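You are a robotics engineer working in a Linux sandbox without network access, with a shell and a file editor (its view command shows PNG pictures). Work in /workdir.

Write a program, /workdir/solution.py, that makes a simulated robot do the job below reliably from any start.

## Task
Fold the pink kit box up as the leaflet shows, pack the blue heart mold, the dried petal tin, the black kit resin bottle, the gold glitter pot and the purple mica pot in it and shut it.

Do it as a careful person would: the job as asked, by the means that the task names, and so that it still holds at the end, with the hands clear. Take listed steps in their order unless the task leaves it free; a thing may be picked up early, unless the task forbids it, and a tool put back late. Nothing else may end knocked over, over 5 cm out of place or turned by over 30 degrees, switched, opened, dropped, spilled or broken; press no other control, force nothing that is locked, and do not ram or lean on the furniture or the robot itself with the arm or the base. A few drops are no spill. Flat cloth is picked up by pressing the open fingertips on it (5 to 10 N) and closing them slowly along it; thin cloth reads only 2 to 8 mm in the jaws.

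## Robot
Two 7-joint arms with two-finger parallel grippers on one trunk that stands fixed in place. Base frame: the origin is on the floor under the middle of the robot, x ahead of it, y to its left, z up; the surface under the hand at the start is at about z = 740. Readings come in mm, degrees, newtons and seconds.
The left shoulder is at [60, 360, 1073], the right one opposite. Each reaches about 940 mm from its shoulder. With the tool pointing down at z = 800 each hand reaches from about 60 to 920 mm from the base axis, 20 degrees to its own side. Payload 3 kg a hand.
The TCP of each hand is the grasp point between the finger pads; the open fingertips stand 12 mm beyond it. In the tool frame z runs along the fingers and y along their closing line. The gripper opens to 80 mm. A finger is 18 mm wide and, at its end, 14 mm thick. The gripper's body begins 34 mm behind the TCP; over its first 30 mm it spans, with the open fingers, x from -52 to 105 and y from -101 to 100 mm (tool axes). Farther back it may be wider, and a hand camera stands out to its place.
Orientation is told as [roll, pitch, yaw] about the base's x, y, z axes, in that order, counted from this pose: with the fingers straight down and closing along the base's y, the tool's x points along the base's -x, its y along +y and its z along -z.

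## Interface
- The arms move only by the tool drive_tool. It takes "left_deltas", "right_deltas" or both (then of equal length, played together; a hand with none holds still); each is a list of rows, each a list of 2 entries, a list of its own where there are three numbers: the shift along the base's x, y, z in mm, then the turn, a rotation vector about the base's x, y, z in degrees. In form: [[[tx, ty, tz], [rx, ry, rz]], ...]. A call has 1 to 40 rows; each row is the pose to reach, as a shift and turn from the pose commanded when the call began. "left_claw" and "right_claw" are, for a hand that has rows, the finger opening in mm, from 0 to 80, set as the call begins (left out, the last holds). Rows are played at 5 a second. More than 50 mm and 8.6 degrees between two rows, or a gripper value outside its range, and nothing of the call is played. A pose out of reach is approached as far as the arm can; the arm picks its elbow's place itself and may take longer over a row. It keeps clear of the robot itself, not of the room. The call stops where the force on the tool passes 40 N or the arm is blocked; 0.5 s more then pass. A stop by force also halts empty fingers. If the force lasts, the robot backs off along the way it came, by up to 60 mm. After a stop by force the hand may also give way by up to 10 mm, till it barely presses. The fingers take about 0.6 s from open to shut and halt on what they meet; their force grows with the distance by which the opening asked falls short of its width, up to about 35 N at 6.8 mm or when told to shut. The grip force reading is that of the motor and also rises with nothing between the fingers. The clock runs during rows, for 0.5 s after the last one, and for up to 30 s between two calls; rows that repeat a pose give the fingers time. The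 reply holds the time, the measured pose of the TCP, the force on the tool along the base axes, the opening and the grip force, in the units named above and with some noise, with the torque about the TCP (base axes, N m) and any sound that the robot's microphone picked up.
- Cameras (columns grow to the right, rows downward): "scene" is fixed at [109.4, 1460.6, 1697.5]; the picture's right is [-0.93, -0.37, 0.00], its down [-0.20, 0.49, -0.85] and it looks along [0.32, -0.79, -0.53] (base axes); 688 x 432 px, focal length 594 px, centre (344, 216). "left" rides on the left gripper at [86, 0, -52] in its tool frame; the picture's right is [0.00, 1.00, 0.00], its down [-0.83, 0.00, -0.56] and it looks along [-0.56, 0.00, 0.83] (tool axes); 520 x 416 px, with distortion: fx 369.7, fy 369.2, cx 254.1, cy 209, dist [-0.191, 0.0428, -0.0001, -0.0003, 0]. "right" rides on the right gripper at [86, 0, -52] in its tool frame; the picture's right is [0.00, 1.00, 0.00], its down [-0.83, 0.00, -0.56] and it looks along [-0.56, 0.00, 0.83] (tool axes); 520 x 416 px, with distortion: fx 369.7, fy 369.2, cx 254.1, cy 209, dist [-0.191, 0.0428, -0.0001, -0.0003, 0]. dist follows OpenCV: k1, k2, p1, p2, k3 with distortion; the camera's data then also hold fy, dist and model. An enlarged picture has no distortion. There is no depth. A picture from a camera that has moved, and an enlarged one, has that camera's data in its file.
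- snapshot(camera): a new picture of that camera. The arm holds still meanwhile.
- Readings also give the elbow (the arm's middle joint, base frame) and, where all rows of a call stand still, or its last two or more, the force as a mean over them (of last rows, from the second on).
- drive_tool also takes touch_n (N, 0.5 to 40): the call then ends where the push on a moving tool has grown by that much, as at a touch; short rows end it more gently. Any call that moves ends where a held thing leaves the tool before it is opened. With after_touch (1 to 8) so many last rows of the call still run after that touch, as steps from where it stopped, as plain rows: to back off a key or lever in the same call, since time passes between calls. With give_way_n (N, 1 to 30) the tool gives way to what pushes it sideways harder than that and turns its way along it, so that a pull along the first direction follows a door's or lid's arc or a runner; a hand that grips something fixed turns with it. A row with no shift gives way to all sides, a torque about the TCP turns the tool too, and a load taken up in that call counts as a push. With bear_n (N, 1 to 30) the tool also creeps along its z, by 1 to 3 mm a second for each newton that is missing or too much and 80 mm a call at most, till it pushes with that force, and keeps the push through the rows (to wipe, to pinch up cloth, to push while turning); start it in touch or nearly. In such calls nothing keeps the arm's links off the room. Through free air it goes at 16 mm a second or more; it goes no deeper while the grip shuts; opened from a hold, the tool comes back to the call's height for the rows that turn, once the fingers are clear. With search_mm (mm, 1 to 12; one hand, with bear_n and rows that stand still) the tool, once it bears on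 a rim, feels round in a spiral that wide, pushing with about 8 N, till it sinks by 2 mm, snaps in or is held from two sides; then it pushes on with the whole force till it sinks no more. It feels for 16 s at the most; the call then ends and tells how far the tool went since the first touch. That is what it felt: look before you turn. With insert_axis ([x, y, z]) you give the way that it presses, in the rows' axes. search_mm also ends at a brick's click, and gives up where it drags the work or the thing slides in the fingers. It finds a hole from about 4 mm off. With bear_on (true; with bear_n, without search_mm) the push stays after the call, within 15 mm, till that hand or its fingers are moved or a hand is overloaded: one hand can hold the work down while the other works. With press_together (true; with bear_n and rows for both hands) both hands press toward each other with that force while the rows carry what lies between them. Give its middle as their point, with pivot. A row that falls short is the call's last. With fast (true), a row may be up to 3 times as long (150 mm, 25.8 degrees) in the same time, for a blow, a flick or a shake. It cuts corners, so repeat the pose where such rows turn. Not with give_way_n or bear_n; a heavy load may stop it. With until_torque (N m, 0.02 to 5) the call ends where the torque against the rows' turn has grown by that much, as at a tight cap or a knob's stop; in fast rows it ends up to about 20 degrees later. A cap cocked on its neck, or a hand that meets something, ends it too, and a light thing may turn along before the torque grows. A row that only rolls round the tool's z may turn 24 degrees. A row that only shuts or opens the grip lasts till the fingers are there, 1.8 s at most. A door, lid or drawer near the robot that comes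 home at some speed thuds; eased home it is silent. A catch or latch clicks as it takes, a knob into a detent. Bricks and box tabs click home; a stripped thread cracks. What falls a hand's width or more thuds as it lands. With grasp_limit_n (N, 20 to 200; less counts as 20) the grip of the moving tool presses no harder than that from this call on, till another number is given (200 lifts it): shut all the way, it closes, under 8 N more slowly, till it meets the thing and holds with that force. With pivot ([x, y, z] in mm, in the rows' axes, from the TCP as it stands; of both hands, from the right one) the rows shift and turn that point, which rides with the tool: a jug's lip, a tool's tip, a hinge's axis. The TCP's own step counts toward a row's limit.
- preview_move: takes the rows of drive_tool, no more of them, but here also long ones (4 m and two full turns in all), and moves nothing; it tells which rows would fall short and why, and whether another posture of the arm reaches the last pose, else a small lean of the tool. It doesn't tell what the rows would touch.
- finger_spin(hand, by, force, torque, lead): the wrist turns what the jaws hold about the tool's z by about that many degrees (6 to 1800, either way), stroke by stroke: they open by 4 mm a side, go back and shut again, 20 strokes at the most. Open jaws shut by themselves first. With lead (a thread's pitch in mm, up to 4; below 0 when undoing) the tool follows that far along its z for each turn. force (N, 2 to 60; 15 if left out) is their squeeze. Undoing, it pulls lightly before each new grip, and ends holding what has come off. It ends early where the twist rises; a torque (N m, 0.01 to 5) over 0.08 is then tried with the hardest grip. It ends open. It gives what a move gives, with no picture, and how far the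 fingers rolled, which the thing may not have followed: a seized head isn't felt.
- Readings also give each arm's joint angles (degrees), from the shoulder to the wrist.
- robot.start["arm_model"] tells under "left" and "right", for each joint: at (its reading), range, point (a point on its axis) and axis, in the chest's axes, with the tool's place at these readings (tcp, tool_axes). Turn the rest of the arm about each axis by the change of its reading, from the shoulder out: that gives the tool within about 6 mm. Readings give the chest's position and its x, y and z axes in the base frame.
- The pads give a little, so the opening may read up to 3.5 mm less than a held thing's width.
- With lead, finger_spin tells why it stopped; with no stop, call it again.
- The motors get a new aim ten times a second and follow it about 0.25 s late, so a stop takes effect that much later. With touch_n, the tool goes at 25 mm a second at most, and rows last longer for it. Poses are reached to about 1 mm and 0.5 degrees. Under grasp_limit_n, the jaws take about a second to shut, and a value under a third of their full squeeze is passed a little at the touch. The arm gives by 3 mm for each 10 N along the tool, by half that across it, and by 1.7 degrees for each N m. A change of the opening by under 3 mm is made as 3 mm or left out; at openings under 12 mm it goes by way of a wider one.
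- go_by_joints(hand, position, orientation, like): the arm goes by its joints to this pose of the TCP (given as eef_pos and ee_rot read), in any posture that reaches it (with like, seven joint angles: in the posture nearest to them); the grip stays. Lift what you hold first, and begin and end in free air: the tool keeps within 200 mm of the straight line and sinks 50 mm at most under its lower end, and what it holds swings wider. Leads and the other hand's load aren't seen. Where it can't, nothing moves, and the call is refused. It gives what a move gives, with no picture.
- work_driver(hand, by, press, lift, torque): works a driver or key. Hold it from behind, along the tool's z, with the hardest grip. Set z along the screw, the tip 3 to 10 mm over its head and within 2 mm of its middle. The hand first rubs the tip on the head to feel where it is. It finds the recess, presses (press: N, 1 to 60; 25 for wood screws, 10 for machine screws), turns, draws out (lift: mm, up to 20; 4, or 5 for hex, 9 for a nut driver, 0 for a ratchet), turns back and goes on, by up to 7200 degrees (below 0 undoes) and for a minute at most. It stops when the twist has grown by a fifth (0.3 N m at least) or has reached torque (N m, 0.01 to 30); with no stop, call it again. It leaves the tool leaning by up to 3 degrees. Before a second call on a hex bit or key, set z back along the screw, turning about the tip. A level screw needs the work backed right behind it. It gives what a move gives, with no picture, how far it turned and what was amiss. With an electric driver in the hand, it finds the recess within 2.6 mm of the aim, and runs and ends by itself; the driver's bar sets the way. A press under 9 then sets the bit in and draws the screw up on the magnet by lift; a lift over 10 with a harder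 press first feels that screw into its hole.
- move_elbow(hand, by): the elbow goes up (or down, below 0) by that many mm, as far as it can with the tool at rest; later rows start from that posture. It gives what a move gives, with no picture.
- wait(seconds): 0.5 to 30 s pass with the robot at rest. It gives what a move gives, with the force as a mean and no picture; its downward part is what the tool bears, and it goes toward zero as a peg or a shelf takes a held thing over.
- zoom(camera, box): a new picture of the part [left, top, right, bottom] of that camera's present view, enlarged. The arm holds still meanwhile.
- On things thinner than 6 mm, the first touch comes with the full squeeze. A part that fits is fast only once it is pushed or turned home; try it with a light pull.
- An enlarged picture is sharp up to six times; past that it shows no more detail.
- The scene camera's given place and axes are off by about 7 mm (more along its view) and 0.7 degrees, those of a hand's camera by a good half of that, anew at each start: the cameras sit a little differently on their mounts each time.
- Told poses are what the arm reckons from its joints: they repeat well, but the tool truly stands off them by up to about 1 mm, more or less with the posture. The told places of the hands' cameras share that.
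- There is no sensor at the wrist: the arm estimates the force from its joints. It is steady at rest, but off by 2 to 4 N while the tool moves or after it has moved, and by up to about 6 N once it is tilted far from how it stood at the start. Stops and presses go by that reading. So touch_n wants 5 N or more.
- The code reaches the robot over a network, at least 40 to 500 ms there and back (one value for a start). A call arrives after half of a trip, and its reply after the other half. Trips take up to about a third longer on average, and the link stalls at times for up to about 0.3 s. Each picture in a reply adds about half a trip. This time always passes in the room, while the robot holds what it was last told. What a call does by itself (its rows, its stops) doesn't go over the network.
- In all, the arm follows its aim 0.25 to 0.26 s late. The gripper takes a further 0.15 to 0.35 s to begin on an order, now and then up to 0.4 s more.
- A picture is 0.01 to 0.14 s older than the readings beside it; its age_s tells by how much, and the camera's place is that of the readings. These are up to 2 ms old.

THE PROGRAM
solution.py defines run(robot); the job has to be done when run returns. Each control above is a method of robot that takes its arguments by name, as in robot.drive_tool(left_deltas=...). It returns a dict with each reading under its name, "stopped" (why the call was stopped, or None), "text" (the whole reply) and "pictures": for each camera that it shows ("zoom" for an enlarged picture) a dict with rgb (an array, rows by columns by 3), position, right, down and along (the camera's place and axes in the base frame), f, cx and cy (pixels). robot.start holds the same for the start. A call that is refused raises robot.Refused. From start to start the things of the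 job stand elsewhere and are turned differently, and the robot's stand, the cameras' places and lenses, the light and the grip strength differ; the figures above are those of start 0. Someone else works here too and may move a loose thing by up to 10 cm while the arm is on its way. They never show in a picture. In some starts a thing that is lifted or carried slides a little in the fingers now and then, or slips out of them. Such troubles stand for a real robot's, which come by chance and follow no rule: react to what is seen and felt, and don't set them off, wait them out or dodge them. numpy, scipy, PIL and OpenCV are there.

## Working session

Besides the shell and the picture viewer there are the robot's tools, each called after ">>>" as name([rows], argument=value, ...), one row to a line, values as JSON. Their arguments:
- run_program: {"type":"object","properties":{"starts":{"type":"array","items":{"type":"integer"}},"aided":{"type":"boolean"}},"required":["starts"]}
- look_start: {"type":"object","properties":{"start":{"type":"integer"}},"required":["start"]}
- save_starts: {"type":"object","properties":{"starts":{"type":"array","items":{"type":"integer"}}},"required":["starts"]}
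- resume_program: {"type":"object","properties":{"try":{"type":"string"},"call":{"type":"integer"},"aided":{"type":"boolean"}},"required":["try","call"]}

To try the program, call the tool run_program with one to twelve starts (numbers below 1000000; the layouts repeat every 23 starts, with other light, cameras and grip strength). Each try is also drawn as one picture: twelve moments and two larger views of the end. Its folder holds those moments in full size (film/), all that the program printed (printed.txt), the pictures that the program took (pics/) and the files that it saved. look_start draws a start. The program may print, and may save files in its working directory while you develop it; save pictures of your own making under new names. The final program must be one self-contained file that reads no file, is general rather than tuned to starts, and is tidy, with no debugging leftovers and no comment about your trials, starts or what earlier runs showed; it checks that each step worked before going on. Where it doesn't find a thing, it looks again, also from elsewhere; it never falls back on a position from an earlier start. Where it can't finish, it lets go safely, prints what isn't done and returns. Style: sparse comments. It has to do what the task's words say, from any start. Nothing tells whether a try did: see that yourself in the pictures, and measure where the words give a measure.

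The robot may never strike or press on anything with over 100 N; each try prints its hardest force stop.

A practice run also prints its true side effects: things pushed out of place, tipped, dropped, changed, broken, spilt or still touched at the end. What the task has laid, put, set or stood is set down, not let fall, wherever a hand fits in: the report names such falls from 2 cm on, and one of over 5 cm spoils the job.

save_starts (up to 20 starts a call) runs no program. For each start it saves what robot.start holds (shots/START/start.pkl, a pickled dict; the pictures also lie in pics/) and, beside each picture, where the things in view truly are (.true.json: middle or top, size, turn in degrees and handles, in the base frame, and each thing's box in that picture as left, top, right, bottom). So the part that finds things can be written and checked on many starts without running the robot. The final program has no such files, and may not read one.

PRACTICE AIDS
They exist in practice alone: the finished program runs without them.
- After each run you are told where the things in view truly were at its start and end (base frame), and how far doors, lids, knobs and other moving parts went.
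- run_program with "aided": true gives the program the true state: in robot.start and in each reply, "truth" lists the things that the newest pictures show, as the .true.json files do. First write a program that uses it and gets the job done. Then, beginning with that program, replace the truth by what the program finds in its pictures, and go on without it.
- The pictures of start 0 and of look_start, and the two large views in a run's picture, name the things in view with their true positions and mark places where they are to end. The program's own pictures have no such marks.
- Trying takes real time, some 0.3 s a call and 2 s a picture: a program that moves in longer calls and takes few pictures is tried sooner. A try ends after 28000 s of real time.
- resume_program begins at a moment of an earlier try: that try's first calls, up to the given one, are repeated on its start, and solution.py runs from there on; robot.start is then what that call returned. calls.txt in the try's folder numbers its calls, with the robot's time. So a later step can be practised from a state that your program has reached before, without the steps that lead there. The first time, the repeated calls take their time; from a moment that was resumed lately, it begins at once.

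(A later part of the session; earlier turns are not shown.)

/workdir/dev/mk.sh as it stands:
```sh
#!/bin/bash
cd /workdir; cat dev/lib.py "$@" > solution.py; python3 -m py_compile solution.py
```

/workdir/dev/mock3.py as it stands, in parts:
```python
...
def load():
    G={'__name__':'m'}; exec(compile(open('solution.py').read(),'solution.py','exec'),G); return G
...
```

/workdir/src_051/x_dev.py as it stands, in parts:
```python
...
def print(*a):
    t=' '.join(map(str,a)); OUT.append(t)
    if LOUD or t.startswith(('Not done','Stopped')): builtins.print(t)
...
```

```bash
cd /workdir; cat src/x_dev.py; cat dev/tr.py; cat mk.sh; ls dev; ls runs | tail -30
```

```text
# ---- dev only
import sys,pickle,time,builtins,copy
np.set_printoptions(suppress=True,linewidth=200,precision=1)
KEYS={'left side':('side',-1),'right side':('side',1),'left front ear':('ear',-1,-1),'right front ear':('ear',1,-1),'left back ear':('ear',-1,1),'right back ear':('ear',1,1),'front wall':'front','wall top':'top','inner wall':'inner','back wall':'back','lid':'lid','left lid wing':('wing',-1),'right lid wing':('wing',1),'lid flap':'flap'}
ABBR=dict(zip(KEYS.values(),'LS RS LF RF LB RB FW WT IW BW LID LW RW FL'.split()))
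VERBOSE=[]; TRUTH={}; LOG=[]; CALLS=[0]; FRESH={}; SHOWN={}; STATES=[]; OUT=[]; TRACE=[]; LOUD=False; NOW={}
def print(*a):
    t=' '.join(map(str,a)); OUT.append(t)
    if LOUD or t.startswith(('Not done','Stopped')): builtins.print(t)
class Spy:
    def __init__(s,r): s.r=r; s.start=r.start; s.Refused=r.Refused; s.take(r.start); CALLS[0]=0
    def take(s,o):
        CALLS[0]+=1
        for t in o.get('truth') or []: n=t['name'].replace('pink kit box ',''); TRUTH[n]=t; FRESH[n]=CALLS[0]
        if 'left_eef_pos' in o: NOW.update({k:v for k,v in o.items() if k not in('pictures','truth')})
        return o
    def __getattr__(s,n):
        def f(**k):
            try: o=s.take(getattr(s.r,n)(**k))
            except s.r.Refused as e:
                print(f'   #{CALLS[0]} REFUSED',WHERE(),str(e)[:200]); raise
            TRACE.append(dict(call=CALLS[0],name=n,where=WHERE(),args=k,reply={k:v for k,v in o.items() if k not in('pictures',)}))
            if n!='snapshot':
                ex=[l for l in o['text'].split('\n') if not l.startswith(('time_s','left_','right_','chest','left joints allow','right joints allow','stops so far')) and 'as much as was asked' not in l and 'held thing left' not in l]
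                if VERBOSE: print(f' #{CALLS[0]}',WHERE().split('<')[-1],' '.join(f'{ABBR[v]}={TRUTH[k]["now"]:.0f}' for k,v in KEYS.items() if ABBR[v] in VERBOSE and FRESH.get(k)==CALLS[0]),*[f"{h[0]}F{np.round(o[h+'_wrist_force']).astype(int).tolist()} w{o[h+'_width']} g{o[h+'_gripper_force']:.0f}" for h in HANDS if h in VERBOSE],*([TRUTH['pink kit box']['centre'][:2],TRUTH['pink kit box']['yaw'],TRUTH['pink kit box']['tilt'] or ''] if TRUTH else []))
                if ex: print(f'   #{CALLS[0]} !!',WHERE(),' | '.join(ex)[:170])
            return o
        return f
def WHERE(n=2):
    f=sys._getframe(1); w=[]
    while f:
        if f.f_code.co_name not in ('f','drive','go','run','until','work','follow','WHERE','<module>','wrapped','picture','dev_picture','shoot','<listcomp>','<lambda>','REPORT','fold','slide') and f.f_code.co_filename==WHERE.__code__.co_filename: w.append(f'{f.f_code.co_name}:{f.f_lineno}')
        f=f.f_back
    return '<'.join(w[:n])
PIV={'back wall':(0,86.6),'right side':(91.5,0),'left side':(-91.5,0),'front wall':(0,-86.6)}
def TRUEBOX():
    t=TRUTH['pink kit box']; A=[(0,0)];B=[t['centre'][:2]]
    for k,v in PIV.items():
        if k in TRUTH and FRESH[k]>=CALLS[0]-1: A.append(v);B.append(TRUTH[k]['pivot'][:2])
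    A=np.array(A,float);B=np.array(B,float); yaw=t['yaw']
    if len(A)>=4:
        a=A-A.mean(0);c=B-B.mean(0); yaw=(yaw+2*np.degrees(np.arctan2((a[:,0]*c[:,1]-a[:,1]*c[:,0]).sum(),(a*c).sum())))/3
    return Frame((*(B-A@turn(Z,yaw)[:2,:2].T).mean(0),TABLE),yaw)
def TRUEANGLES(): return {v:TRUTH[k]['now'] for k,v in KEYS.items() if k in TRUTH and FRESH[k]>=CALLS[0]-1}
def dev_picture(s,h):
    o=s.robot.snapshot(camera=h); p=dict(o['pictures'][h]); p['rgb']=cv2.imencode('.png',p['rgb'])[1]
    LOG.append(dict(hand=h,pic=p,where=WHERE(3),call=CALLS[0],truth=dict(TRUTH),fresh=dict(FRESH),mount=s.mounts[h].copy(),state=copy.copy(s.state),loose=list(s.loose)))
    return Picture(o['pictures'][h],s.mounts[h])
Eyes.picture=dev_picture
QUAL=[0]
_quality=Fit.quality
def dev_quality(s): QUAL[0]=_quality(s); return QUAL[0]
Fit.quality=dev_quality
def SAVE(s): STATES.append(dict(call=CALLS[0],state=s.state.tolist(),mounts={h:m.tolist() for h,m in s.mounts.items()},loose=list(s.loose),goods={g.name:(f.origin.tolist(),float(f.yaw)) for g,f in s.goods.items()}))
def REPORT(s,tag,t0):
    SAVE(s); A=TRUEANGLES() if TRUTH else {}; parts=[]
    for k,n in ABBR.items():
        a=s.angle(k); bad=k in A and abs(A[k]-a)>5
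        if abs(a-SHOWN.get(k,0))>4 or bad: parts.append(f'{n}={a:.0f}'+(f'(true {A[k]:.0f})' if bad else '')); SHOWN[k]=a
    e=''
    if TRUTH: B=TRUEBOX(); e=f'err {s.state[0]-B.origin[0]:.1f},{s.state[1]-B.origin[1]:.1f},{s.state[2]-B.yaw:.1f}'
    print(f'#{CALLS[0]} t{NOW["time_s"]:.0f}',tag,*parts,f'box {s.state[0]:.0f},{s.state[1]:.0f},{s.state[2]:.1f}',e,f'q{QUAL[0]:.2f}','j3',*[f"{NOW[h+'_joint angles'][2]:.0f}" for h in HANDS],f'cpu{time.process_time()-t0:.0f}')
def GOODREP(s,gs):
    w=[]
    for g in gs:
        if g not in s.goods: w.append(g.name.split()[-2]+':-'); continue
        f=s.goods[g]; t=TRUTH.get(g.name); w.append(f'{g.name.split()[-2]}:'+(f'in{s.box.local(f.origin)[:2].round().astype(int).tolist()}' if s.inside(f.origin) else f'{f.origin.round().astype(int).tolist()}'))
        if t: w[-1]+=f'e{np.linalg.norm(f.origin[:2]-t["centre"][:2]):.1f}'+('' if g.colour else f'/{wrap(f.yaw-t["yaw"],90):.0f}')
    return ' '.join(w)
def hook(name,after):
    inner=getattr(Eyes,name)
    def wrapped(s,*a,**k):
        t0=time.process_time(); r=inner(s,*a,**k); after(s,t0,r,*a); return r
    setattr(Eyes,name,wrapped)
STEP=['']
hook('find_blank',lambda s,t0,r:REPORT(s,'blank '+str([m.round(1).tolist() for m in s.mounts.values()]),t0))
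hook('track',lambda s,t0,r,*a:REPORT(s,STEP[0],t0))
hook('look_into_box',lambda s,t0,r:REPORT(s,'into '+GOODREP(s,[g for g in GOODS if g in s.goods and s.inside(s.goods[g].origin)]),t0))
hook('search',lambda s,t0,r,*a:print(f'#{CALLS[0]} search',GOODREP(s,GOODS),f'cpu{time.process_time()-t0:.0f}'))
hook('look_at',lambda s,t0,r,g,*a:print(f'#{CALLS[0]}   look',GOODREP(s,[g]),f'cpu{time.process_time()-t0:.0f}'))
hook('lid_gap',lambda s,t0,r:print(f'#{CALLS[0]} gap',r,{ABBR[k]:a for k,a in (TRUEANGLES() if TRUTH else {}).items() if k in('back','lid','flap')}))
_until=Job.until
def dev_until(s,what,*a,**k): STEP[0]=what.split()[-1]; return _until(s,what,*a,**k)
dev_until.__code__=dev_until.__code__.replace(co_name='until')
Job.until=dev_until
_run=run
def run(robot):
    try: _run(Spy(robot))
    finally:
        open('out.txt','w').write('\n'.join(OUT)+'\n')
        pickle.dump(LOG,open('log.pkl','wb')); pickle.dump(STATES,open('states.pkl','wb')); pickle.dump(TRACE,open('trace.pkl','wb'))
import sys,pickle,numpy as np
np.set_printoptions(suppress=True,linewidth=200,precision=1)
T=pickle.load(open(f'/workdir/runs/{sys.argv[1]}/trace.pkl','rb')); a,b=map(int,sys.argv[2:4])
AB=dict(zip(['left side','right side','left front ear','right front ear','left back ear','right back ear','front wall','wall top','inner wall','back wall','lid','left lid wing','right lid wing','lid flap'],'LS RS LF RF LB RB FW WT IW BW LID LW RW FL'.split()))
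for e in T:
    if a<=e['call']<=b and e['name']!='snapshot':
        r=e['reply']; tr={t['name'].replace('pink kit box ',''):t for t in r.get('truth') or []}
        print(f"#{e['call']} t{r['time_s']:.0f} {e['where']}",*[f"{h[0]}{len(e['args'].get(h+'_deltas',[]))} {np.round(r[h+'_eef_pos']).astype(int).tolist()} {np.round(r[h+'_ee_rot']).astype(int).tolist()} F{np.round(r[h+'_wrist_force']).astype(int).tolist()} w{r[h+'_width']:.0f}" for h in ('left','right') if h+'_deltas' in e['args'] or e['name']!='drive_tool'],*[f"{AB[k]}={t['now']:.0f}" for k,t in tr.items() if AB.get(k) in sys.argv[4:]],(r['stopped'] or '')[:40])
#!/bin/bash
cd /workdir; (cd src; cat "$@") > solution.py; python3 -m py_compile solution.py
data.py
e1.py
e2.py
e2m.py
e3.py
e3m.py
last.sh
lib.py
lid.py
mk.sh
mock.py
mock2.py
mock3.py
p1.py
p2.py
steps.py
tr.py
vis.py
vt.py
x_dev_old.py
044_start8
045_start8
046_start1
046_start12
046_start15
046_start19
046_start2
046_start3
046_start7
046_start9
047_start7
048_start15
049_start7
050_start7
051_start10
051_start13
051_start4
051_start5
051_start6
051_start8
052_start11
052_start14
052_start16
052_start24
052_start25
052_start26
052_start30
052_start32
052_start38
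052_start42
```

```bash
cd /workdir; for r in 052_start16 052_start42 052_start32 052_start25 052_start11 052_start14 052_start38 052_start30; do echo == $r; grep -n "wall\|gap\|lid" runs/$r/out.txt | tail -12 | cut -c1-200; done; python3 dev/tr.py 052_start16 186 200 BW LID FL FW
```

```text
== 052_start16
35:#286 gap 90 {'LID': 79.3, 'FL': 56.0}
36:#289 t726 lid LB=117(true 93) RB=120 BW=75 LID=32(true 79) FL=79(true 56) box 600,63,-7.3 err 3.6,23.1,-0.3 q0.74 j3 -21 55 cpu5
38:Stopped while shutting the lid: stopped in row 13 (right hand): the force on the tool passed its limit at 40 N (the readings are from after the stop); the commanded pose is now the measured one
39:#297 gap 90 {'LID': 77.5, 'FL': 56.0}
40:#300 t756 lid LB=93 RB=102 WT=83(true 89) IW=96(true 90) BW=26 LID=79 FL=110(true 56) box 591,43,-9.2 err 0.3,0.2,-0.2 q0.89 j3 -21 3 cpu5
42:Stopped while shutting the lid: stopped in row 3 (left hand): the force on the tool passed its limit at 46 N (the readings are from after the stop); the commanded pose is now the measured one
43:#312 gap 90 {'LID': 74.6, 'FL': 81.7}
44:#315 t794 lid WT=83(true 89) IW=96(true 90) BW=14 FL=57(true 82) box 593,25,-8.4 err 0.2,0.4,0.6 q0.90 j3 -22 43 cpu4
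46:Stopped while shutting the lid: stopped in row 3 (left hand): the force on the tool passed its limit at 46 N (the readings are from after the stop); the commanded pose is now the measured one
47:#328 gap 90 {'LID': 74.5, 'FL': 85.2}
48:#331 t836 lid WT=83(true 89) IW=96(true 90) FL=85 box 596,9,-7.9 err 0.2,0.7,0.1 q0.90 j3 -24 4 cpu3
49:Not done: shutting the lid, and all that follows it
== 052_start42
37:#284 gap 90 {'LID': 80.0, 'FL': 56.5}
38:#287 t655 lid LB=91 RB=102 BW=29 LID=81 RW=91 FL=57 box 596,39,-10.0 err 0.8,0.3,0.0 q0.88 j3 -12 51 cpu5
40:Stopped while shutting the lid: stopped in row 8 (left hand): the force on the tool passed its limit at 53 N (the readings are from after the stop); the commanded pose is now the measured one
41:#296 gap 90 {'LID': 73.3, 'FL': 62.6}
42:#299 t687 lid BW=12 LID=74 RW=96 FL=66 box 597,42,-9.9 err 1.4,2.0,0.1 q0.92 j3 -13 6 cpu4
44:Stopped while shutting the lid: stopped in row 5 (left hand): the force on the tool passed its limit at 43 N (the readings are from after the stop); the commanded pose is now the measured one
45:#309 gap 90 {'LID': 74.0, 'FL': 81.3}
46:#312 t716 lid FL=82 box 599,40,-9.5 err 1.2,1.5,-0.5 q0.92 j3 -14 20 cpu3
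48:Stopped while shutting the lid: stopped in row 6 (left hand): the force on the tool passed its limit at 42 N (the readings are from after the stop); the commanded pose is now the measured one
49:#322 gap 90 {'LID': 74.3, 'FL': 84.5}
50:#325 t745 lid box 602,39,-8.6 err 1.4,1.6,-0.6 q0.92 j3 -15 37 cpu3
51:Not done: shutting the lid, and all that follows it
== 052_start32
9:#98 t248 wall WT=75(true 69) box 592,219,-5.6 err 0.3,0.5,-0.6 q0.89 j3 3 16 cpu2
11:#125 t303 wall LF=-30(true 90) RF=86 FW=86 WT=69(true 82) IW=118(true 98) box 595,224,-5.6 err 1.2,1.4,0.4 q0.90 j3 3 7 cpu5
16:#183 t460 wall BW=20 LID=20 FL=44 box 608,89,-8.5 err 1.0,1.8,-0.5 q0.91 j3 -4 1 cpu4
34:#271 gap 90 {'BW': 45.4, 'LID': 54.0, 'FL': 56.4}
35:#274 t655 lid LB=94 RB=104 BW=45 LID=56 FL=54 box 606,84,-8.6 err 0.7,2.9,0.4 q0.86 j3 -12 49 cpu4
36:#292 gap 90 {'BW': 45.9, 'LID': 55.6, 'FL': 56.4}
37:#295 t709 lid LW=101 box 606,76,-8.6 err 1.2,2.1,0.4 q0.85 j3 -22 6 cpu3
38:#312 gap 90 {'BW': 46.6, 'LID': 58.9, 'FL': 56.3}
39:#315 t760 lid LID=61 FL=49(true 56) box 604,67,-8.4 err 1.0,2.7,0.6 q0.83 j3 -32 45 cpu3
40:#333 gap 90 {'BW': 46.9, 'LID': 60.2, 'FL': 44.0}
41:#336 t814 lid FL=45 box 602,57,-8.7 err 1.5,2.3,0.3 q0.83 j3 -41 3 cpu3
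42:Not done: shutting the lid, and all that follows it
== 052_start25
2:#23 t51 wall LS=88 LF=-36 LB=-35 box 682,171,18.7 err -0.5,-0.0,0.0 q0.93 j3 8 12 cpu4
4:#46 t117 wall RS=88 RF=-36 RB=-35 box 591,217,-5.2 err -0.1,-0.5,-0.2 q0.95 j3 13 10 cpu5
9:#98 t244 wall WT=70 box 594,222,-5.1 err -0.5,0.5,-0.1 q0.91 j3 7 16 cpu2
11:#128 t305 wall LS=90 RS=90 LF=85(true 90) RF=90 FW=91 WT=104(true 82) IW=-6(true 97) box 598,225,-4.6 err 0.2,0.2,0.4 q0.90 j3 7 7 cpu5
16:#186 t458 wall BW=18 LID=17 FL=46 box 606,85,-7.9 err 0.6,-0.3,0.1 q0.93 j3 -1 1 cpu4
35:Stopped while shutting the lid: stopped in row 6 (left hand): the force on the tool passed its limit at 47 N (the readings are from after the stop); the commanded pose is now the measured one
36:#269 gap 90 {'LID': 27.1, 'FL': 56.7}
37:#272 t635 lid BW=28 LID=31 LW=92 FL=52 box 600,27,-5.9 err 0.3,-3.9,0.1 q0.91 j3 -3 51 cpu5
38:#290 gap 0.0 {'BW': 89.7, 'FL': 90.0}
== 052_start11
2:#23 t52 wall LS=88 LF=-36 LB=-36 box 640,220,13.6 err 0.1,1.1,-0.1 q0.93 j3 2 13 cpu4
4:#46 t112 wall RS=87 RF=-37 RB=-36 box 592,216,-5.6 err 0.3,0.7,0.4 q0.95 j3 6 12 cpu4
9:#98 t243 wall WT=64 IW=12 box 591,221,-5.7 err -0.3,0.7,0.3 q0.90 j3 3 18 cpu2
11:#122 t298 wall LS=90 FW=87 WT=62(true 81) IW=126(true 98) box 597,225,-5.3 err 0.7,1.5,-0.3 q0.91 j3 4 8 cpu5
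16:#180 t455 wall BW=20 LID=14 FL=46 box 607,88,-8.7 err -0.2,1.8,0.3 q0.92 j3 -4 1 cpu4
38:#277 gap -0.5 {'BW': 87.6, 'FL': 87.3}
== 052_start14
2:#23 t53 wall LS=89 LF=-35 LB=-36 box 654,190,26.3 err 0.5,0.8,0.1 q0.93 j3 -0 14 cpu5
4:#46 t119 wall RS=88 RF=-36 RB=-35 box 592,218,-4.8 err 0.8,1.0,0.2 q0.94 j3 2 11 cpu5
9:#98 t251 wall WT=71 box 593,223,-3.8 err 0.4,1.0,0.2 q0.86 j3 -4 18 cpu2
11:#124 t309 wall LS=90 RS=91 FW=87 WT=61(true 80) IW=128(true 99) box 596,227,-3.4 err 1.2,1.0,0.6 q0.92 j3 -5 8 cpu6
16:#182 t467 wall BW=20 LID=13 FL=46 box 606,87,-8.5 err 1.5,1.5,0.5 q0.92 j3 -15 1 cpu4
34:#270 gap -1.0 {'BW': 87.7, 'FL': 87.0}
== 052_start38
2:#23 t51 wall LS=88 LF=-40 LB=-37 box 712,177,6.9 err -0.1,-0.4,-0.1 q0.93 j3 8 12 cpu4
4:#46 t114 wall RS=88 RF=-37 RB=-37 box 593,217,-5.7 err -0.2,-0.1,0.0 q0.95 j3 13 12 cpu5
9:#98 t242 wall WT=59(true 69) IW=15(true 3) box 592,220,-5.2 err -0.4,-1.1,-0.2 q0.87 j3 7 18 cpu2
11:#123 t295 wall LS=90 RS=90 RF=85(true 90) FW=87 WT=66(true 82) IW=123(true 98) box 596,223,-5.3 err -0.1,-0.1,-0.3 q0.91 j3 7 8 cpu5
16:#181 t451 wall BW=21 LID=14 FL=47 box 609,85,-8.4 err 0.2,-0.5,-0.4 q0.92 j3 -0 1 cpu4
34:#269 gap -1.0 {'BW': 87.7, 'LID': 92.8, 'FL': 86.9}
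== 052_start30
2:#23 t51 wall LS=87 LF=-35 LB=-35 box 629,204,16.9 err 0.1,0.2,0.1 q0.93 j3 3 14 cpu5
4:#46 t114 wall RS=88 RF=-36 RB=-36 box 593,216,-5.9 err -0.2,0.3,0.1 q0.94 j3 7 11 cpu4
9:#98 t241 wall WT=72 box 595,219,-5.9 err 0.1,-1.2,0.1 q0.87 j3 4 17 cpu2
11:#129 t305 wall RS=89 FW=85 WT=72(true 81) IW=117(true 98) box 599,221,-5.6 err 0.2,0.5,0.4 q0.92 j3 5 8 cpu5
14:   #157 !! crease:770<crease_on_lid:902 stopped in row 3 (left hand): the force on the tool passed its limit at 40 N (the readings are from after the stop); the commanded pose is now the measured o
19:#197 t477 wall BW=20 LID=15 FL=46 box 610,87,-8.7 err 0.4,0.7,0.3 q0.94 j3 -0 2 cpu4
37:#285 gap -0.5 {'BW': 87.7, 'FL': 87.1}
#186 t495 withdraw:194<track:648 l11 [645, 402, 955] [0, 0, -85] F[0, 1, 0] w80 r11 [543, 73, 953] [0, 0, 30] F[0, 0, 0] w80 FL=56 FW=90 
#189 t502 reach:181<raise_back:922 l17 [652, 400, 774] [-25, 0, -8] F[0, 0, 0] w70 r17 [567, 8, 784] [0, -27, -8] F[0, 1, 1] w40 FL=56 FW=90 LID=0 
#190 t504 raise_back:923<fold_up:1125 l5 [652, 398, 775] [-25, 0, -8] F[2, 3, 1] w3 r5 [567, 6, 784] [0, -27, -8] F[-1, -2, 0] w9 FL=65 FW=90 LID=1 
#191 t513 raise_back:924<fold_up:1125 l40 [621, 179, 980] [34, 0, -8] F[0, 0, 0] w3 FL=30 FW=90 LID=50 
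#192 t516 raise_back:924<fold_up:1125 l13 [637, 293, 944] [12, 0, -8] F[2, -1, 3] w3 FL=42 FW=90 LID=34 
#193 t518 raise_back:925<fold_up:1125 l4 [637, 293, 943] [13, 0, -8] F[0, 0, 2] w60 r4 [566, 8, 784] [0, -27, -8] F[0, -1, 1] w40 FW=90 FL=45 LID=24 
#194 t520 raise_back:926<fold_up:1125 l2 [637, 293, 1004] [12, 0, -8] F[1, 0, -1] w60 r2 [567, 8, 843] [0, -27, -8] F[0, 0, -2] w40 FW=90 FL=45 
#195 t520 lift:187<withdraw:192 l1 [637, 293, 1003] [13, 0, -8] F[2, 1, 2] w60 r1 [567, 8, 865] [0, -27, -8] F[0, 0, 0] w40 FW=90 FL=45 
#196 t524 withdraw:194<track:648 l14 [637, 355, 986] [0, 0, -85] F[0, 0, 1] w80 r14 [516, -7, 987] [0, 0, 30] F[0, 0, 0] w80 FL=45 LID=24 FW=90 
#199 t532 withdraw:194<pack_all:1129 l13 [592, 425, 982] [-10, 0, -8] F[0, 1, 1] w80 FL=45 LID=24 FW=90 
#200 t535 withdraw:194<search:718 r8 [632, -151, 1016] [0, 15, 0] F[0, 0, 0] w80 FL=45 LID=24 FW=90 
```

```bash
cd /workdir; python3 dev/tr.py 052_start16 268 290 BW LID FL RB LB LW RW; echo; python3 dev/tr.py 052_start11 250 290 BW LID FL RB LB LW RW; cat dev/mock3.py
```

```text
#270 t684 shut:1041<shut_up:1140 l14 [655, 439, 970] [-50, 0, -8] F[0, -1, 1] w80 FL=45 LID=24 RW=96 LW=95 
#271 t689 reach:181<shut:1043 l14 [655, 440, 802] [-50, 0, -8] F[-2, -1, 0] w80 r14 [593, -16, 786] [0, -30, 82] F[2, 0, 1] w0 FL=45 
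#272 t696 shut:1046<shut_up:1140 l31 [620, 188, 904] [-48, 0, -8] F[0, 2, -1] w80 LID=72 FL=56 LW=95 RW=96 
#273 t698 shut:1048<shut_up:1140 l8 [626, 217, 838] [-44, 0, -7] F[0, 6, 11] w80 LID=78 BW=37 RW=96 LW=95 
#274 t700 shut:1049<shut_up:1140 l5 [620, 187, 828] [-42, 0, -7] F[0, 3, 1] w79 LID=86 BW=46 RW=111 LW=112 
#275 t702 shut:1050<shut_up:1140 l8 [620, 164, 829] [-42, 0, -7] F[0, 14, 21] w79 LID=81 BW=61 RW=109 LW=113 
#276 t704 shut:1051<shut_up:1140 r5 [587, -53, 854] [0, -40, 82] F[2, 1, -1] w0 LID=93 BW=42 RW=109 LW=112 FL=56 RB=154 
#277 t706 shut:1052<shut_up:1140 l8 [612, 138, 803] [-31, 0, -8] F[0, 1, 4] w80 LID=119 BW=30 FL=56 LW=123 RW=108 LB=155 
#278 t711 shut:1053<shut_up:1140 r18 [595, 5, 821] [0, -40, 82] F[1, -1, 1] w0 FL=101 LID=120 BW=29 LW=124 RW=108 
#279 t713 shut:1054<shut_up:1140 l5 [611, 135, 800] [-24, 0, -8] F[0, 7, 5] w79 FL=99 LID=126 BW=29 LW=138 RW=106 
#280 t715 shut:1055<shut_up:1140 r8 [586, -68, 879] [0, -40, 82] F[2, 1, 1] w0 LID=125 BW=30 LW=138 FL=56 RW=103 LB=156 RB=172 
#281 t717 shut:1056<shut_up:1140 l8 [613, 131, 806] [-14, 0, -8] F[-6, 8, 31] w80 LID=125 BW=32 LW=144 FL=56 RW=103 LB=156 RB=172 
#282 t719 shut:1057<shut_up:1140 l2 [612, 143, 807] [-22, 0, -8] F[0, 0, 2] w80 LID=121 BW=30 FL=56 LW=124 RW=103 LB=156 RB=169 
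#283 t720 lift:187<withdraw:192 l2 [611, 144, 865] [-22, 0, -8] F[1, 1, -2] w80 r2 [586, -68, 879] [0, -40, 82] F[1, 1, 0] w0 LID=96 LW=110 RW=102 FL=56 BW=33 
#284 t723 withdraw:194<lid_gap:662 l14 [624, 331, 1036] [0, 0, -85] F[-1, 2, 0] w80 r14 [477, -82, 1036] [0, 0, 30] F[-1, 0, 1] w80 FL=56 LID=79 LW=95 RW=96 
#287 t726 withdraw:194<track:648 l6 [633, 369, 1002] [0, 0, -85] F[-1, 1, 2] w80 r6 [506, -12, 1003] [0, 0, 30] F[0, 1, 0] w80 FL=56 LW=95 LID=79 LB=93 
#290 t736 shut:1041<shut_up:1140 l14 [622, 222, 971] [-50, 0, -7] F[1, 1, -2] w80 FL=56 LID=79 RW=96 LW=95 BW=28 LB=93 RB=103 

#250 t601 pick:981<pack:1004 r6 [596, -116, 768] [0, 0, -6] F[2, 0, -2] w63 FL=46 LW=95 
#251 t604 grip:172<pick:982 r4 [596, -116, 768] [0, 0, -6] F[2, 0, -1] w39 FL=46 LW=95 
#252 t607 set_down:992<pack:1009 r13 [611, 134, 832] [0, 0, -9] F[-2, 0, -2] w39 LB=82 RB=88 BW=18 FL=46 
#253 t612 set_down:993<pack:1009 r19 [612, 134, 763] [0, 0, -9] F[1, -2, -2] w39 BW=18 LB=82 RB=88 FL=46 stopped in row 19 (right hand): the forc
#254 t614 grip:172<set_down:998 r4 [612, 134, 763] [0, 0, -9] F[1, -2, -2] w47 BW=18 LB=82 RB=88 FL=46 
#255 t615 lift:187<withdraw:192 r4 [612, 134, 865] [0, 0, -9] F[0, -2, -1] w47 LB=82 RB=88 BW=18 FL=46 
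#256 t617 withdraw:194<look_into_box:700 r6 [572, 93, 940] [0, 12, -9] F[-1, -2, 0] w80 FL=46 LB=82 LW=95 
#258 t621 withdraw:194<track:648 l13 [636, 357, 986] [0, 0, -85] F[-1, 0, 0] w80 r13 [516, -6, 985] [0, 0, 30] F[0, -2, -2] w80 FL=46 LW=95 LID=16 RW=96 
#261 t625 shut:1041<shut_up:1140 l14 [661, 441, 970] [-50, 0, -8] F[-2, -3, -1] w80 FL=46 LID=16 RW=96 LW=95 
#262 t632 reach:181<shut:1043 l14 [661, 440, 802] [-50, 0, -9] F[-2, -2, -1] w80 r14 [592, -16, 786] [0, -30, 81] F[1, 1, -3] w0 FL=46 LID=16 
#263 t638 shut:1046<shut_up:1140 l31 [623, 188, 904] [-48, 0, -8] F[-2, 0, -2] w80 LID=42 FL=56 RW=96 LW=95 
#264 t641 shut:1048<shut_up:1140 l8 [627, 215, 831] [-42, 0, -9] F[-1, -1, 0] w80 LID=47 BW=65 RB=88 LB=88 
#265 t642 shut:1049<shut_up:1140 l5 [622, 186, 828] [-42, 0, -9] F[0, -1, 0] w80 BW=81 LID=45 RB=89 LB=89 
#266 t645 shut:1050<shut_up:1140 l8 [618, 155, 820] [-45, 0, -9] F[-2, 0, 0] w80 BW=90 LID=50 RB=90 LB=90 
#267 t646 shut:1051<shut_up:1140 r5 [586, -53, 854] [0, -40, 82] F[0, 0, -2] w0 BW=90 LID=49 RB=90 LB=90 FL=56 RW=96 
#268 t648 shut:1052<shut_up:1140 l7 [617, 146, 813] [-28, 0, -8] F[-1, 0, 1] w80 BW=90 FL=56 LID=66 RB=90 LB=90 RW=96 
#269 t653 shut:1053<shut_up:1140 r18 [595, 4, 821] [0, -40, 82] F[-1, -3, -1] w0 FL=104 LID=76 BW=86 RB=89 LB=89 
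#270 t654 shut:1054<shut_up:1140 l5 [617, 144, 812] [-21, 0, -8] F[0, 4, 5] w80 FL=107 LID=79 BW=87 RB=89 LB=89 
#271 t657 shut:1055<shut_up:1140 r8 [583, -68, 879] [0, -40, 82] F[0, 1, -3] w0 LID=82 BW=87 RB=89 LB=89 RW=96 LW=94 FL=92 
#272 t659 shut:1056<shut_up:1140 l8 [615, 138, 801] [-9, 0, -9] F[-1, -1, 1] w80 LID=92 BW=88 LB=90 RB=90 LW=94 RW=95 
#273 t660 shut:1057<shut_up:1140 l2 [618, 152, 817] [-20, 0, -9] F[-1, -2, -1] w80 BW=88 LID=92 RB=90 LB=90 RW=95 LW=94 
#274 t661 lift:187<withdraw:192 l2 [617, 152, 865] [-20, 0, -9] F[-2, -2, -1] w80 r2 [584, -68, 879] [0, -40, 82] F[0, 0, -2] w0 LID=92 BW=88 LB=90 RB=90 FL=87 LW=94 
#275 t664 withdraw:194<lid_gap:662 l14 [624, 331, 1036] [0, 0, -85] F[0, -2, -2] w80 r14 [478, -82, 1036] [0, 0, 30] F[0, 0, -3] w80 FL=87 BW=88 LB=90 LW=94 RB=90 
import sys,pickle,json,numpy as np,runpy,io,contextlib
from scipy.spatial.transform import Rotation as Rot
L=runpy.run_path('dev/lib.py')
def load():
    G={'__name__':'m'}; exec(compile(open('solution.py').read(),'solution.py','exec'),G); return G
class Mock:
    class Refused(Exception): pass
    def __init__(s,i,G):
        st=pickle.load(open(f'shots/{i}/start.pkl','rb')); s.G=G
        s.p={h:(np.array(st[h+'_eef_pos']),L['rpy'](*st[h+'_ee_rot'])) for h in ('left','right')}
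        s.T={t['name']:t for j in (0,i) for t in json.load(open(f'shots/{j}/pics/000_scene.true.json'))['things'] if 'now' not in t}
        s.w={'left':80,'right':80}; s.start=s.reply(); s.out={}; s.n=0; s.held=0
    def reply(s):
        r=dict(stopped=None,text='time_s',pictures={},time_s=0)
        for h,(p,R) in s.p.items():
            r[h+'_eef_pos']=list(p); r[h+'_ee_rot']=list(Rot.from_matrix(R@L['R0']).as_euler('xyz',degrees=True)); r[h+'_wrist_force']=[0,0,0]; r[h+'_width']=s.w[h]; r[h+'_joint angles']=[0]*7
        return r
    def drive_tool(s,**k):
        stop=None; rows={h:[(s.p[h][0]+d[0],Rot.from_rotvec(d[1],degrees=True).as_matrix()@s.p[h][1]) for d in k[h+'_deltas']] for h in s.p if h+'_deltas' in k}
        N=len(next(iter(rows.values()))); s.n+=N
        c=[];pl=[];d=[]
        for i in sorted(set(list(range(0,N,2))+[N-1])):
            P=[rows[h][i] if h in rows else s.p[h] for h in ('left','right')]
            c.append((L['clearance'](*P),i)); pl.append(L['planner'](*P)); d+=[L['skeleton'](h,rows[h][i])[3] for h in rows]
        xm=min(p[0] for h in rows for p,_ in rows[h])
        if min(c)[0]<8 or min(pl)<12 or max(d)>712 or xm<450: s.out.setdefault(s.G['WHERE'](3),[]).append(f'{s.G["STEP"][0]} c{min(c)[0]:.0f}@{min(c)[1]}/{N} p{min(pl):.0f} r{max(d):.0f} x{xm:.0f}')
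        for h in rows:
            p,R=rows[h][-1]
            if 'touch_n' in k and p[2]<755 and k['touch_n']<7: p[2]=755; stop='as much as was asked'
            s.p[h]=(p,R); s.w[h]=k.get(h+'_claw',s.w[h])
            if s.w[h]==0 and 'grasp_limit_n' in k: s.w[h]=s.held
        r=s.reply(); r['stopped']=stop; return r
for i in map(int,sys.argv[1:]):
    G=load(); m=Mock(i,G); J,E=G['Job'],G['Eyes']; F=G['Frame']; Fit=G['Fit']
    t=m.T['pink kit box']; true=np.r_[t['centre'][:2],t['yaw'],np.zeros(14)]
    E.picture=lambda s,h:None
    class FakeFit:
        def __init__(s,card,pictures,state): s.state=np.array(state,float) if G['STEP'][0] else true.copy()
        def search_place(s,*a,**k): pass
        refine=settle=search_place
        def quality(s): return 1
        def score(s,*a): return 1
    G['Fit']=FakeFit; G['REPORT']=lambda *a:0; G['GOODREP']=lambda *a:''
    world={g:F((*m.T[g.name]['centre'][:2],748),m.T[g.name]['yaw']+90) for g in G['GOODS']}
    E.spot=lambda s,p,c,r,a=G['GOODS']:G['spot_goods'](p,c,r,a)
    G['spot_goods']=lambda p,c,r,goods=G['GOODS']:{g:(0.9,f) for g,f in world.items() if g in goods and abs(f.origin-c)[:2].max()<r}
    def gap(s): s.shoot(G['box_views'](s.box.origin,420)); return 0
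    E.lid_gap=gap
    sd,pk,lt=J.set_down,J.pick,J.latch
    def set_down(s,frame,good):
        world[good]=frame; print(good.name,s.box.local(frame.origin).round(),round(frame.yaw-s.box.yaw),file=sys.stderr if len(sys.argv)==2 else None); return sd(s,frame,good)
    def pick(s,g):
        m.held=g.width; r=pk(s,g); print('  took',round(r.yaw),round(s.room(g,r,s.grasp.__func__(s,g)[1])),file=sys.stderr if len(sys.argv)==2 else None); return r
    def latch(s): s.arms.clicks=2; lt(s)
    J.set_down,J.pick,J.latch=set_down,pick,latch
    with contextlib.redirect_stdout(io.StringIO()): G['_run'](G['Spy'](m))
    print(i,'rows',m.n,[l for l in G['OUT'] if l.startswith(('Not','Stopp'))])
    for k,v in m.out.items(): print('  ',k,v)
```

```bash
cd /workdir; python3 dev/tr.py 052_start24 8 60 LS LF LB; cat runs/052_start24/out.txt | cut -c1-220
```

```text
#10 t14 reach:181<raise_side:786 l13 [537, 338, 766] [0, -15, -112] F[1, 2, 0] w0 r13 [654, 157, 764] [15, 0, -22] F[-1, 0, -1] w0 LB=0 LS=0 LF=-0 
#11 t15 land:210<crease:754 l3 [538, 338, 758] [0, -15, -112] F[1, 2, 1] w0 LB=0 LS=0 LF=-0 
#12 t18 land:212<crease:754 l9 [538, 338, 754] [0, -15, -112] F[2, 2, 2] w0 LB=0 LS=0 LF=-0 stopped in row 8 (left hand): the force 
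#13 t19 pin:222<crease:755 r7 [654, 156, 758] [15, 0, -22] F[-2, 1, 1] w0 LB=-0 LS=0 LF=0 stopped in row 5 (right hand): the force
#14 t21 bear:218<pin:223 r6 [655, 157, 756] [15, 0, -22] F[-9, -4, 24] w0 LB=0 LS=0 LF=0 
#15 t22 crease:770<raise_side:788 l16 [547, 335, 755] [0, -15, -112] F[1, 0, 1] w0 LB=0 LS=0 LF=0 stopped in row 5 (right hand): the force
#16 t25 let_go:1069<fold_side:1097 r4 [657, 158, 761] [15, 0, -23] F[-1, 1, 4] w23 LB=0 LS=0 LF=0 
#17 t26 lift:187<withdraw:192 l4 [547, 335, 865] [0, -15, -112] F[1, 2, -2] w0 r4 [656, 157, 861] [15, 0, -23] F[-2, -1, 0] w24 LB=0 LS=0 LF=0 
#18 t29 withdraw:194<track:648 l11 [689, 407, 953] [0, 0, -85] F[0, 1, -2] w80 r11 [586, 78, 954] [0, 0, 30] F[0, 1, -2] w80 LB=0 LF=0 
#21 t38 reach:181<raise_side:786 l13 [539, 331, 766] [0, -15, -113] F[1, 2, -2] w0 r13 [654, 148, 764] [15, 0, -22] F[0, 3, 0] w0 LB=0 LS=0 LF=0 
#22 t39 land:210<crease:754 l3 [540, 329, 758] [0, -15, -113] F[2, 2, 0] w0 LB=0 LS=0 LF=0 
#23 t41 land:212<crease:754 l9 [540, 330, 754] [0, -15, -113] F[2, 2, 0] w0 LB=0 LS=0 LF=0 stopped in row 7 (left hand): the force 
#24 t42 pin:222<crease:755 r7 [655, 149, 758] [15, 0, -22] F[0, 0, 0] w0 LB=0 LS=0 LF=0 stopped in row 5 (right hand): the force
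#25 t44 bear:218<pin:223 r6 [654, 149, 756] [15, 0, -23] F[-8, -6, 24] w0 LB=0 LS=0 LF=0 
#26 t46 crease:770<raise_side:788 l16 [551, 327, 754] [0, -15, -112] F[1, 2, 0] w0 LB=0 LS=-0 LF=0 stopped in row 6 (right hand): the force
#27 t48 let_go:1069<fold_side:1097 r4 [657, 151, 762] [15, -1, -23] F[0, -1, 4] w27 LB=0 LS=0 LF=0 
#28 t50 lift:187<withdraw:192 l4 [550, 328, 865] [0, -15, -112] F[0, 0, -2] w0 r4 [657, 149, 860] [15, 0, -23] F[-1, 0, 1] w28 LB=0 LS=0 LF=0 
#29 t53 withdraw:194<track:648 l11 [690, 398, 953] [0, 0, -85] F[0, 2, -1] w80 r11 [587, 70, 954] [0, 0, 30] F[-1, 0, -1] w80 LB=0 LF=0 
#32 t62 reach:181<raise_side:786 l13 [540, 320, 766] [0, -15, -113] F[1, 2, -1] w0 r13 [654, 136, 764] [15, 0, -23] F[-1, 0, -3] w0 LB=0 LS=0 LF=0 
#33 t63 land:210<crease:754 l3 [541, 319, 759] [0, -15, -113] F[2, 2, 0] w0 LB=0 LS=0 LF=0 
#34 t65 land:212<crease:754 l9 [541, 319, 754] [0, -15, -113] F[2, 2, -1] w0 LB=0 LS=0 LF=0 stopped in row 8 (left hand): the force 
#35 t66 pin:222<crease:755 r7 [654, 136, 758] [15, 0, -23] F[-2, 1, 0] w0 LB=0 LS=0 LF=0 stopped in row 4 (right hand): the force
#36 t68 bear:218<pin:223 r6 [654, 137, 756] [15, 0, -23] F[-8, -7, 24] w0 LB=0 LS=0 LF=0 
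#37 t69 crease:770<raise_side:788 l17 [550, 316, 755] [0, -15, -113] F[0, 0, -1] w0 LB=0 LS=0 LF=0 stopped in row 5 (right hand): the force
#38 t71 let_go:1069<fold_side:1097 r4 [657, 138, 761] [15, -1, -24] F[0, 3, 8] w27 LB=0 LS=0 LF=0 
#39 t73 lift:187<withdraw:192 l4 [549, 316, 865] [0, -15, -113] F[1, 3, -1] w0 r4 [656, 136, 862] [15, -1, -24] F[-2, 0, -1] w28 LB=0 LS=0 LF=0 
#40 t76 withdraw:194<track:648 l11 [690, 386, 954] [0, 0, -85] F[0, 2, 0] w80 r11 [587, 58, 953] [0, 0, 30] F[-1, -1, 0] w80 LB=0 LF=0 
#43 t84 reach:181<raise_side:786 l13 [542, 311, 766] [0, -15, -114] F[-1, 2, -1] w0 r13 [654, 125, 764] [15, 0, -24] F[-2, 0, 0] w0 LB=0 LS=0 LF=0 
#44 t85 land:210<crease:754 l3 [543, 309, 759] [0, -15, -114] F[0, 2, 0] w0 LB=0 LS=0 LF=0 
#45 t87 land:212<crease:754 l9 [543, 309, 754] [0, -15, -114] F[0, 2, 0] w0 LB=0 LS=0 LF=0 stopped in row 8 (left hand): the force 
#46 t88 pin:222<crease:755 r7 [653, 125, 758] [15, 0, -24] F[-3, 0, 2] w0 LB=0 LS=0 LF=0 stopped in row 5 (right hand): the force
#47 t90 bear:218<pin:223 r6 [654, 125, 756] [15, 0, -24] F[-9, -3, 24] w0 LB=0 LS=0 LF=0 
#48 t92 crease:770<raise_side:788 l17 [557, 306, 754] [-1, -15, -113] F[-2, 1, 3] w0 LB=0 LS=0 LF=0 stopped in row 7 (right hand): the force
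#49 t95 let_go:1069<fold_side:1097 r4 [660, 127, 762] [15, -1, -24] F[0, 0, 2] w30 LB=0 LS=0 LF=0 
#50 t96 lift:187<withdraw:192 l4 [557, 306, 865] [0, -15, -113] F[-2, 3, -1] w0 r4 [658, 124, 861] [15, -1, -24] F[-2, 0, 0] w31 LB=0 LS=0 LF=0 
#51 t99 withdraw:194<track:648 l12 [690, 375, 953] [0, 0, -85] F[0, 2, -2] w80 r12 [588, 46, 954] [0, 0, 30] F[-1, 0, -1] w80 LB=0 LF=0 
#9 t10 blank [[-0.1, -1.1, -1.1, -0.0, 0.1, 0.1], [-0.5, -0.6, -1.8, -0.1, -0.1, -0.2]] box 667,219,-22.1 err 0.6,0.3,-0.1 q0.86 j3 4 10 cpu1
   #15 !! crease:770<raise_side:788 stopped in row 5 (right hand): the force on the tool passed its limit at 40 N (the readings are from after the stop); the commanded pose is now the measured one
Stopped while raising a side wall: stopped in row 5 (right hand): the force on the tool passed its limit at 40 N (the readings are from after the stop); the commanded pose is now the measured one
#20 t29 wall LF=-38(true 0) box 667,211,-22.5 err 0.4,-0.0,0.5 q0.88 j3 6 10 cpu5
   #26 !! crease:770<raise_side:788 stopped in row 6 (right hand): the force on the tool passed its limit at 40 N (the readings are from after the stop); the commanded pose is now the measured one
Stopped while raising a side wall: stopped in row 6 (right hand): the force on the tool passed its limit at 40 N (the readings are from after the stop); the commanded pose is now the measured one
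#31 t53 wall LF=-36(true 0) box 668,199,-23.1 err 0.6,0.3,-0.1 q0.89 j3 9 10 cpu5
   #37 !! crease:770<raise_side:788 stopped in row 5 (right hand): the force on the tool passed its limit at 40 N (the readings are from after the stop); the commanded pose is now the measured one
Stopped while raising a side wall: stopped in row 5 (right hand): the force on the tool passed its limit at 40 N (the readings are from after the stop); the commanded pose is now the measured one
#42 t76 wall LF=-37(true 0) box 668,187,-23.8 err 0.2,0.5,0.2 q0.88 j3 12 9 cpu4
   #48 !! crease:770<raise_side:788 stopped in row 7 (right hand): the force on the tool passed its limit at 40 N (the readings are from after the stop); the commanded pose is now the measured one
Stopped while raising a side wall: stopped in row 7 (right hand): the force on the tool passed its limit at 40 N (the readings are from after the stop); the commanded pose is now the measured one
#53 t99 wall LF=1 box 673,180,-25.1 err 0.4,0.2,-0.1 q0.90 j3 14 9 cpu4
Not done: raising a side wall, and all that follows it
```

```bash
cd /workdir; grep -h "!!" runs/05[12]*/out.txt | grep -v "shut\|click\|heard" | cut -c1-230; python3 - <<'E'
import pickle,glob,numpy as np
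np.set_printoptions(suppress=True,linewidth=200,precision=1)
for r in sorted(glob.glob('runs/05[12]*')):
    try: T=pickle.load(open(r+'/trace.pkl','rb'))
    except: continue
    w=[]
    for i,e in enumerate(T):
        if e['args'].get('bear_on'):
            h='left' if 'left_deltas' in e['args'] else 'right'
            o=e['reply']; n=T[i+1]['reply']
            w.append(f"{h[0]}{np.round(o[h+'_wrist_force']).astype(int).tolist()}g{o[h+'_gripper_force']:.0f}w{o[h+'_width']:.0f}>{np.round(n[h+'_wrist_force']).astype(int).tolist()}"+('STOP' if n['stopped'] and '40 N' in n['stopped'] else ''))
    print(r[5:],' '.join(w[:2]+w[6:]))
E
```

```text
   #15 !! crease:744<raise_side:762 stopped in row 5 (right hand): the force on the tool passed its limit at 40 N (the readings are from after the stop); the commanded pose is now the measured one
   #192 !! bear:207<pin:212 right hand out of reach, approached as far as the arm can: row 3 (row 3: the arm is stretched; short by 0.0 mm and 0.0 degrees)
   #15 !! crease:770<raise_side:788 stopped in row 5 (right hand): the force on the tool passed its limit at 40 N (the readings are from after the stop); the commanded pose is now the measured one
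   #26 !! crease:770<raise_side:788 stopped in row 6 (right hand): the force on the tool passed its limit at 40 N (the readings are from after the stop); the commanded pose is now the measured one
   #37 !! crease:770<raise_side:788 stopped in row 5 (right hand): the force on the tool passed its limit at 40 N (the readings are from after the stop); the commanded pose is now the measured one
   #48 !! crease:770<raise_side:788 stopped in row 7 (right hand): the force on the tool passed its limit at 40 N (the readings are from after the stop); the commanded pose is now the measured one
   #157 !! crease:770<crease_on_lid:902 stopped in row 3 (left hand): the force on the tool passed its limit at 40 N (the readings are from after the stop); the commanded pose is now the measured one
   #15 !! crease:770<raise_side:788 stopped in row 5 (left hand): the force on the tool passed its limit at 40 N (the readings are from after the stop); the commanded pose is now the measured one
051_start10 r[-8, -6, 25]g16w0>[-2, -5, 14]STOP r[-10, -7, 25]g17w0>[0, -5, 25] l[-5, -1, 16]g16w0>[-4, -1, 16] l[-7, 0, 23]g13w0>[-5, 3, 23] l[-8, 0, 25]g17w0>[-8, 0, 24] r[-6, -6, 25]g16w0>[-10, -5, 24] r[-8, -10, 25]g15w0>[-8, -7, 24] r[-6, -6, 25]g16w0>[1, -5, 24] r[-5, -4, 18]g15w0>[-7, -12, 19]
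051_start13 r[-9, -4, 25]g15w0>[1, 0, 24] r[-6, -4, 25]g14w0>[-7, -2, 25] l[-8, 1, 23]g17w0>[-6, 3, 23] l[-8, 0, 23]g14w0>[-7, 0, 23] r[-6, -5, 26]g17w0>[-9, -4, 26] r[-7, -4, 25]g16w0>[2, -1, 24] r[-8, -4, 24]g14w0>[-8, -7, 24]
051_start4 r[-8, -4, 26]g23w0>[0, 0, 24] r[-8, -5, 26]g24w0>[-8, -3, 25] l[-10, 0, 24]g24w0>[-4, 4, 25] l[-8, 1, 22]g24w0>[-7, 1, 22] r[-6, -5, 25]g24w0>[-8, -4, 26] r[-6, -4, 24]g22w0>[3, 0, 24] r[-9, -4, 25]g24w0>[-8, -7, 24]
051_start5 r[-10, -7, 26]g33w0>[0, -5, 24] r[-8, -7, 26]g33w0>[-8, -4, 25] l[-8, 0, 26]g33w0>[-6, 3, 24] l[-8, -2, 23]g25w0>[-7, -2, 23] r[-8, -9, 24]g34w0>[-11, -7, 26] r[-9, -7, 25]g32w0>[2, -2, 24] r[-9, -7, 25]g33w0>[-9, -9, 26]
051_start6 r[-10, -5, 24]g18w0>[-1, -2, 23] r[-7, -6, 25]g16w0>[-8, -4, 25] l[-8, 2, 24]g16w0>[-4, 4, 25] l[-6, 0, 24]g18w0>[-5, 0, 24] r[-8, -4, 24]g16w0>[-11, -3, 25] r[-9, -3, 25]g19w0>[-2, -2, 24] r[-8, -3, 24]g18w0>[-9, -10, 26]
051_start8 r[-6, -4, 25]g19w0>[0, -5, 25] r[-7, -7, 24]g18w0>[-8, -5, 24] l[-8, 0, 24]g17w0>[-3, 4, 24] l[-8, 0, 24]g19w0>[-7, 0, 24] r[-7, -5, 25]g19w0>[-10, -3, 25] r[-7, -6, 25]g16w0>[-1, -4, 24] r[-8, -4, 26]g19w0>[-8, -9, 26]
052_start11 l[-10, -1, 25]g32w0>[2, 1, 23] r[-9, -7, 26]g24w0>[-9, -4, 26] l[-9, -2, 25]g32w0>[-5, 2, 24] l[-9, -2, 24]g32w0>[-8, -1, 23] r[-8, -5, 24]g31w0>[-11, -3, 24] r[-7, -7, 26]g32w0>[2, -4, 25] r[-7, -4, 25]g33w0>[-8, -9, 26]
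052_start14 l[-9, -1, 25]g18w0>[3, 4, 24] r[-8, -8, 25]g18w0>[-10, -5, 24] l[-7, -3, 24]g18w0>[-4, 2, 23] l[-6, -1, 23]g18w0>[-5, 0, 23] r[-7, -7, 25]g17w0>[-9, -5, 25] r[-8, -5, 24]g18w0>[2, -3, 24] r[-8, -7, 25]g16w0>[-9, -12, 25]
052_start16 l[-7, 0, 25]g16w0>[2, 2, 24] l[-6, 1, 24]g17w0>[1, 1, 25] l[-4, -1, 16]g17w0>[-3, -1, 15] l[-6, -1, 24]g17w0>[-4, 3, 23] l[-7, -1, 24]g17w0>[-5, 1, 24] r[-8, -5, 25]g17w0>[-8, -3, 25] r[-7, -5, 25]g17w0>[4, -1, 24] r[-6, -4, 25]g17w0>[-9, -10, 26]
052_start24 r[-9, -4, 24]g19w0>[0, 1, 2]STOP r[-8, -6, 24]g19w0>[-2, 0, 3]STOP
052_start25 l[-9, 1, 24]g18w0>[-1, 3, 24] r[-7, -7, 25]g18w0>[-8, -4, 25] l[-9, -3, 24]g17w0>[-4, 3, 23] l[-8, 1, 25]g17w0>[-6, 1, 24] r[-7, -7, 24]g18w0>[-10, -4, 25] r[-7, -6, 24]g15w0>[2, -3, 23] r[-9, -6, 25]g17w0>[-9, -9, 26]
052_start26 l[-7, 2, 24]g26w0>[4, 4, 24] r[-8, -5, 24]g26w0>[-9, -3, 25] l[-6, 1, 25]g26w0>[-4, 4, 24] l[-5, 0, 23]g24w0>[-4, 4, 25] l[-7, 1, 25]g25w0>[-5, 0, 24] l[-7, 2, 22]g25w0>[-5, 0, 24] l[-6, 2, 24]g25w0>[-4, 1, 24]
052_start30 l[-8, 0, 24]g32w0>[3, 4, 24] r[-8, -4, 24]g33w0>[-8, -2, 24] l[-10, -2, 24]g30w0>[-6, 1, 26] l[-10, -2, 23]g33w0>[-9, -2, 23] r[-9, -2, 26]g33w0>[-11, -3, 25] r[-8, -2, 25]g33w0>[-3, 0, 5]STOP r[-8, -3, 24]g33w0>[2, 0, 23] r[-9, -3, 24]g33w0>[-10, -10, 25]
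052_start32 l[-9, -1, 24]g29w0>[0, 3, 23] r[-6, -7, 25]g30w0>[-7, -4, 24] l[-6, 0, 23]g30w0>[-3, 3, 25] l[-7, 0, 24]g30w0>[-6, 0, 23] r[-6, -6, 25]g30w0>[-10, -5, 24] r[-8, -6, 25]g22w0>[0, -4, 24] r[-5, -7, 24]g30w0>[-6, -12, 24]
052_start38 l[-9, 1, 25]g32w0>[1, 2, 25] r[-8, -8, 25]g33w0>[-8, -4, 25] l[-8, 0, 23]g23w0>[-4, 3, 24] l[-8, 0, 24]g33w0>[-7, 0, 23] r[-9, -6, 25]g21w0>[-11, -3, 25] r[-10, -8, 26]g30w0>[1, -3, 24] r[-6, -4, 24]g33w0>[-8, -12, 25]
052_start42 l[-8, 0, 24]g22w0>[3, -2, 7]STOP l[-7, 0, 24]g19w0>[2, 7, 25] l[-4, 0, 16]g20w0>[-3, 0, 16] l[-7, 0, 24]g22w0>[-4, 4, 24] l[-7, -1, 23]g22w0>[-4, -1, 23] r[-7, -6, 25]g21w0>[-9, -3, 25] r[-7, -4, 24]g22w0>[-1, -5, 25] r[-6, -5, 25]g22w0>[-8, -11, 26]
```

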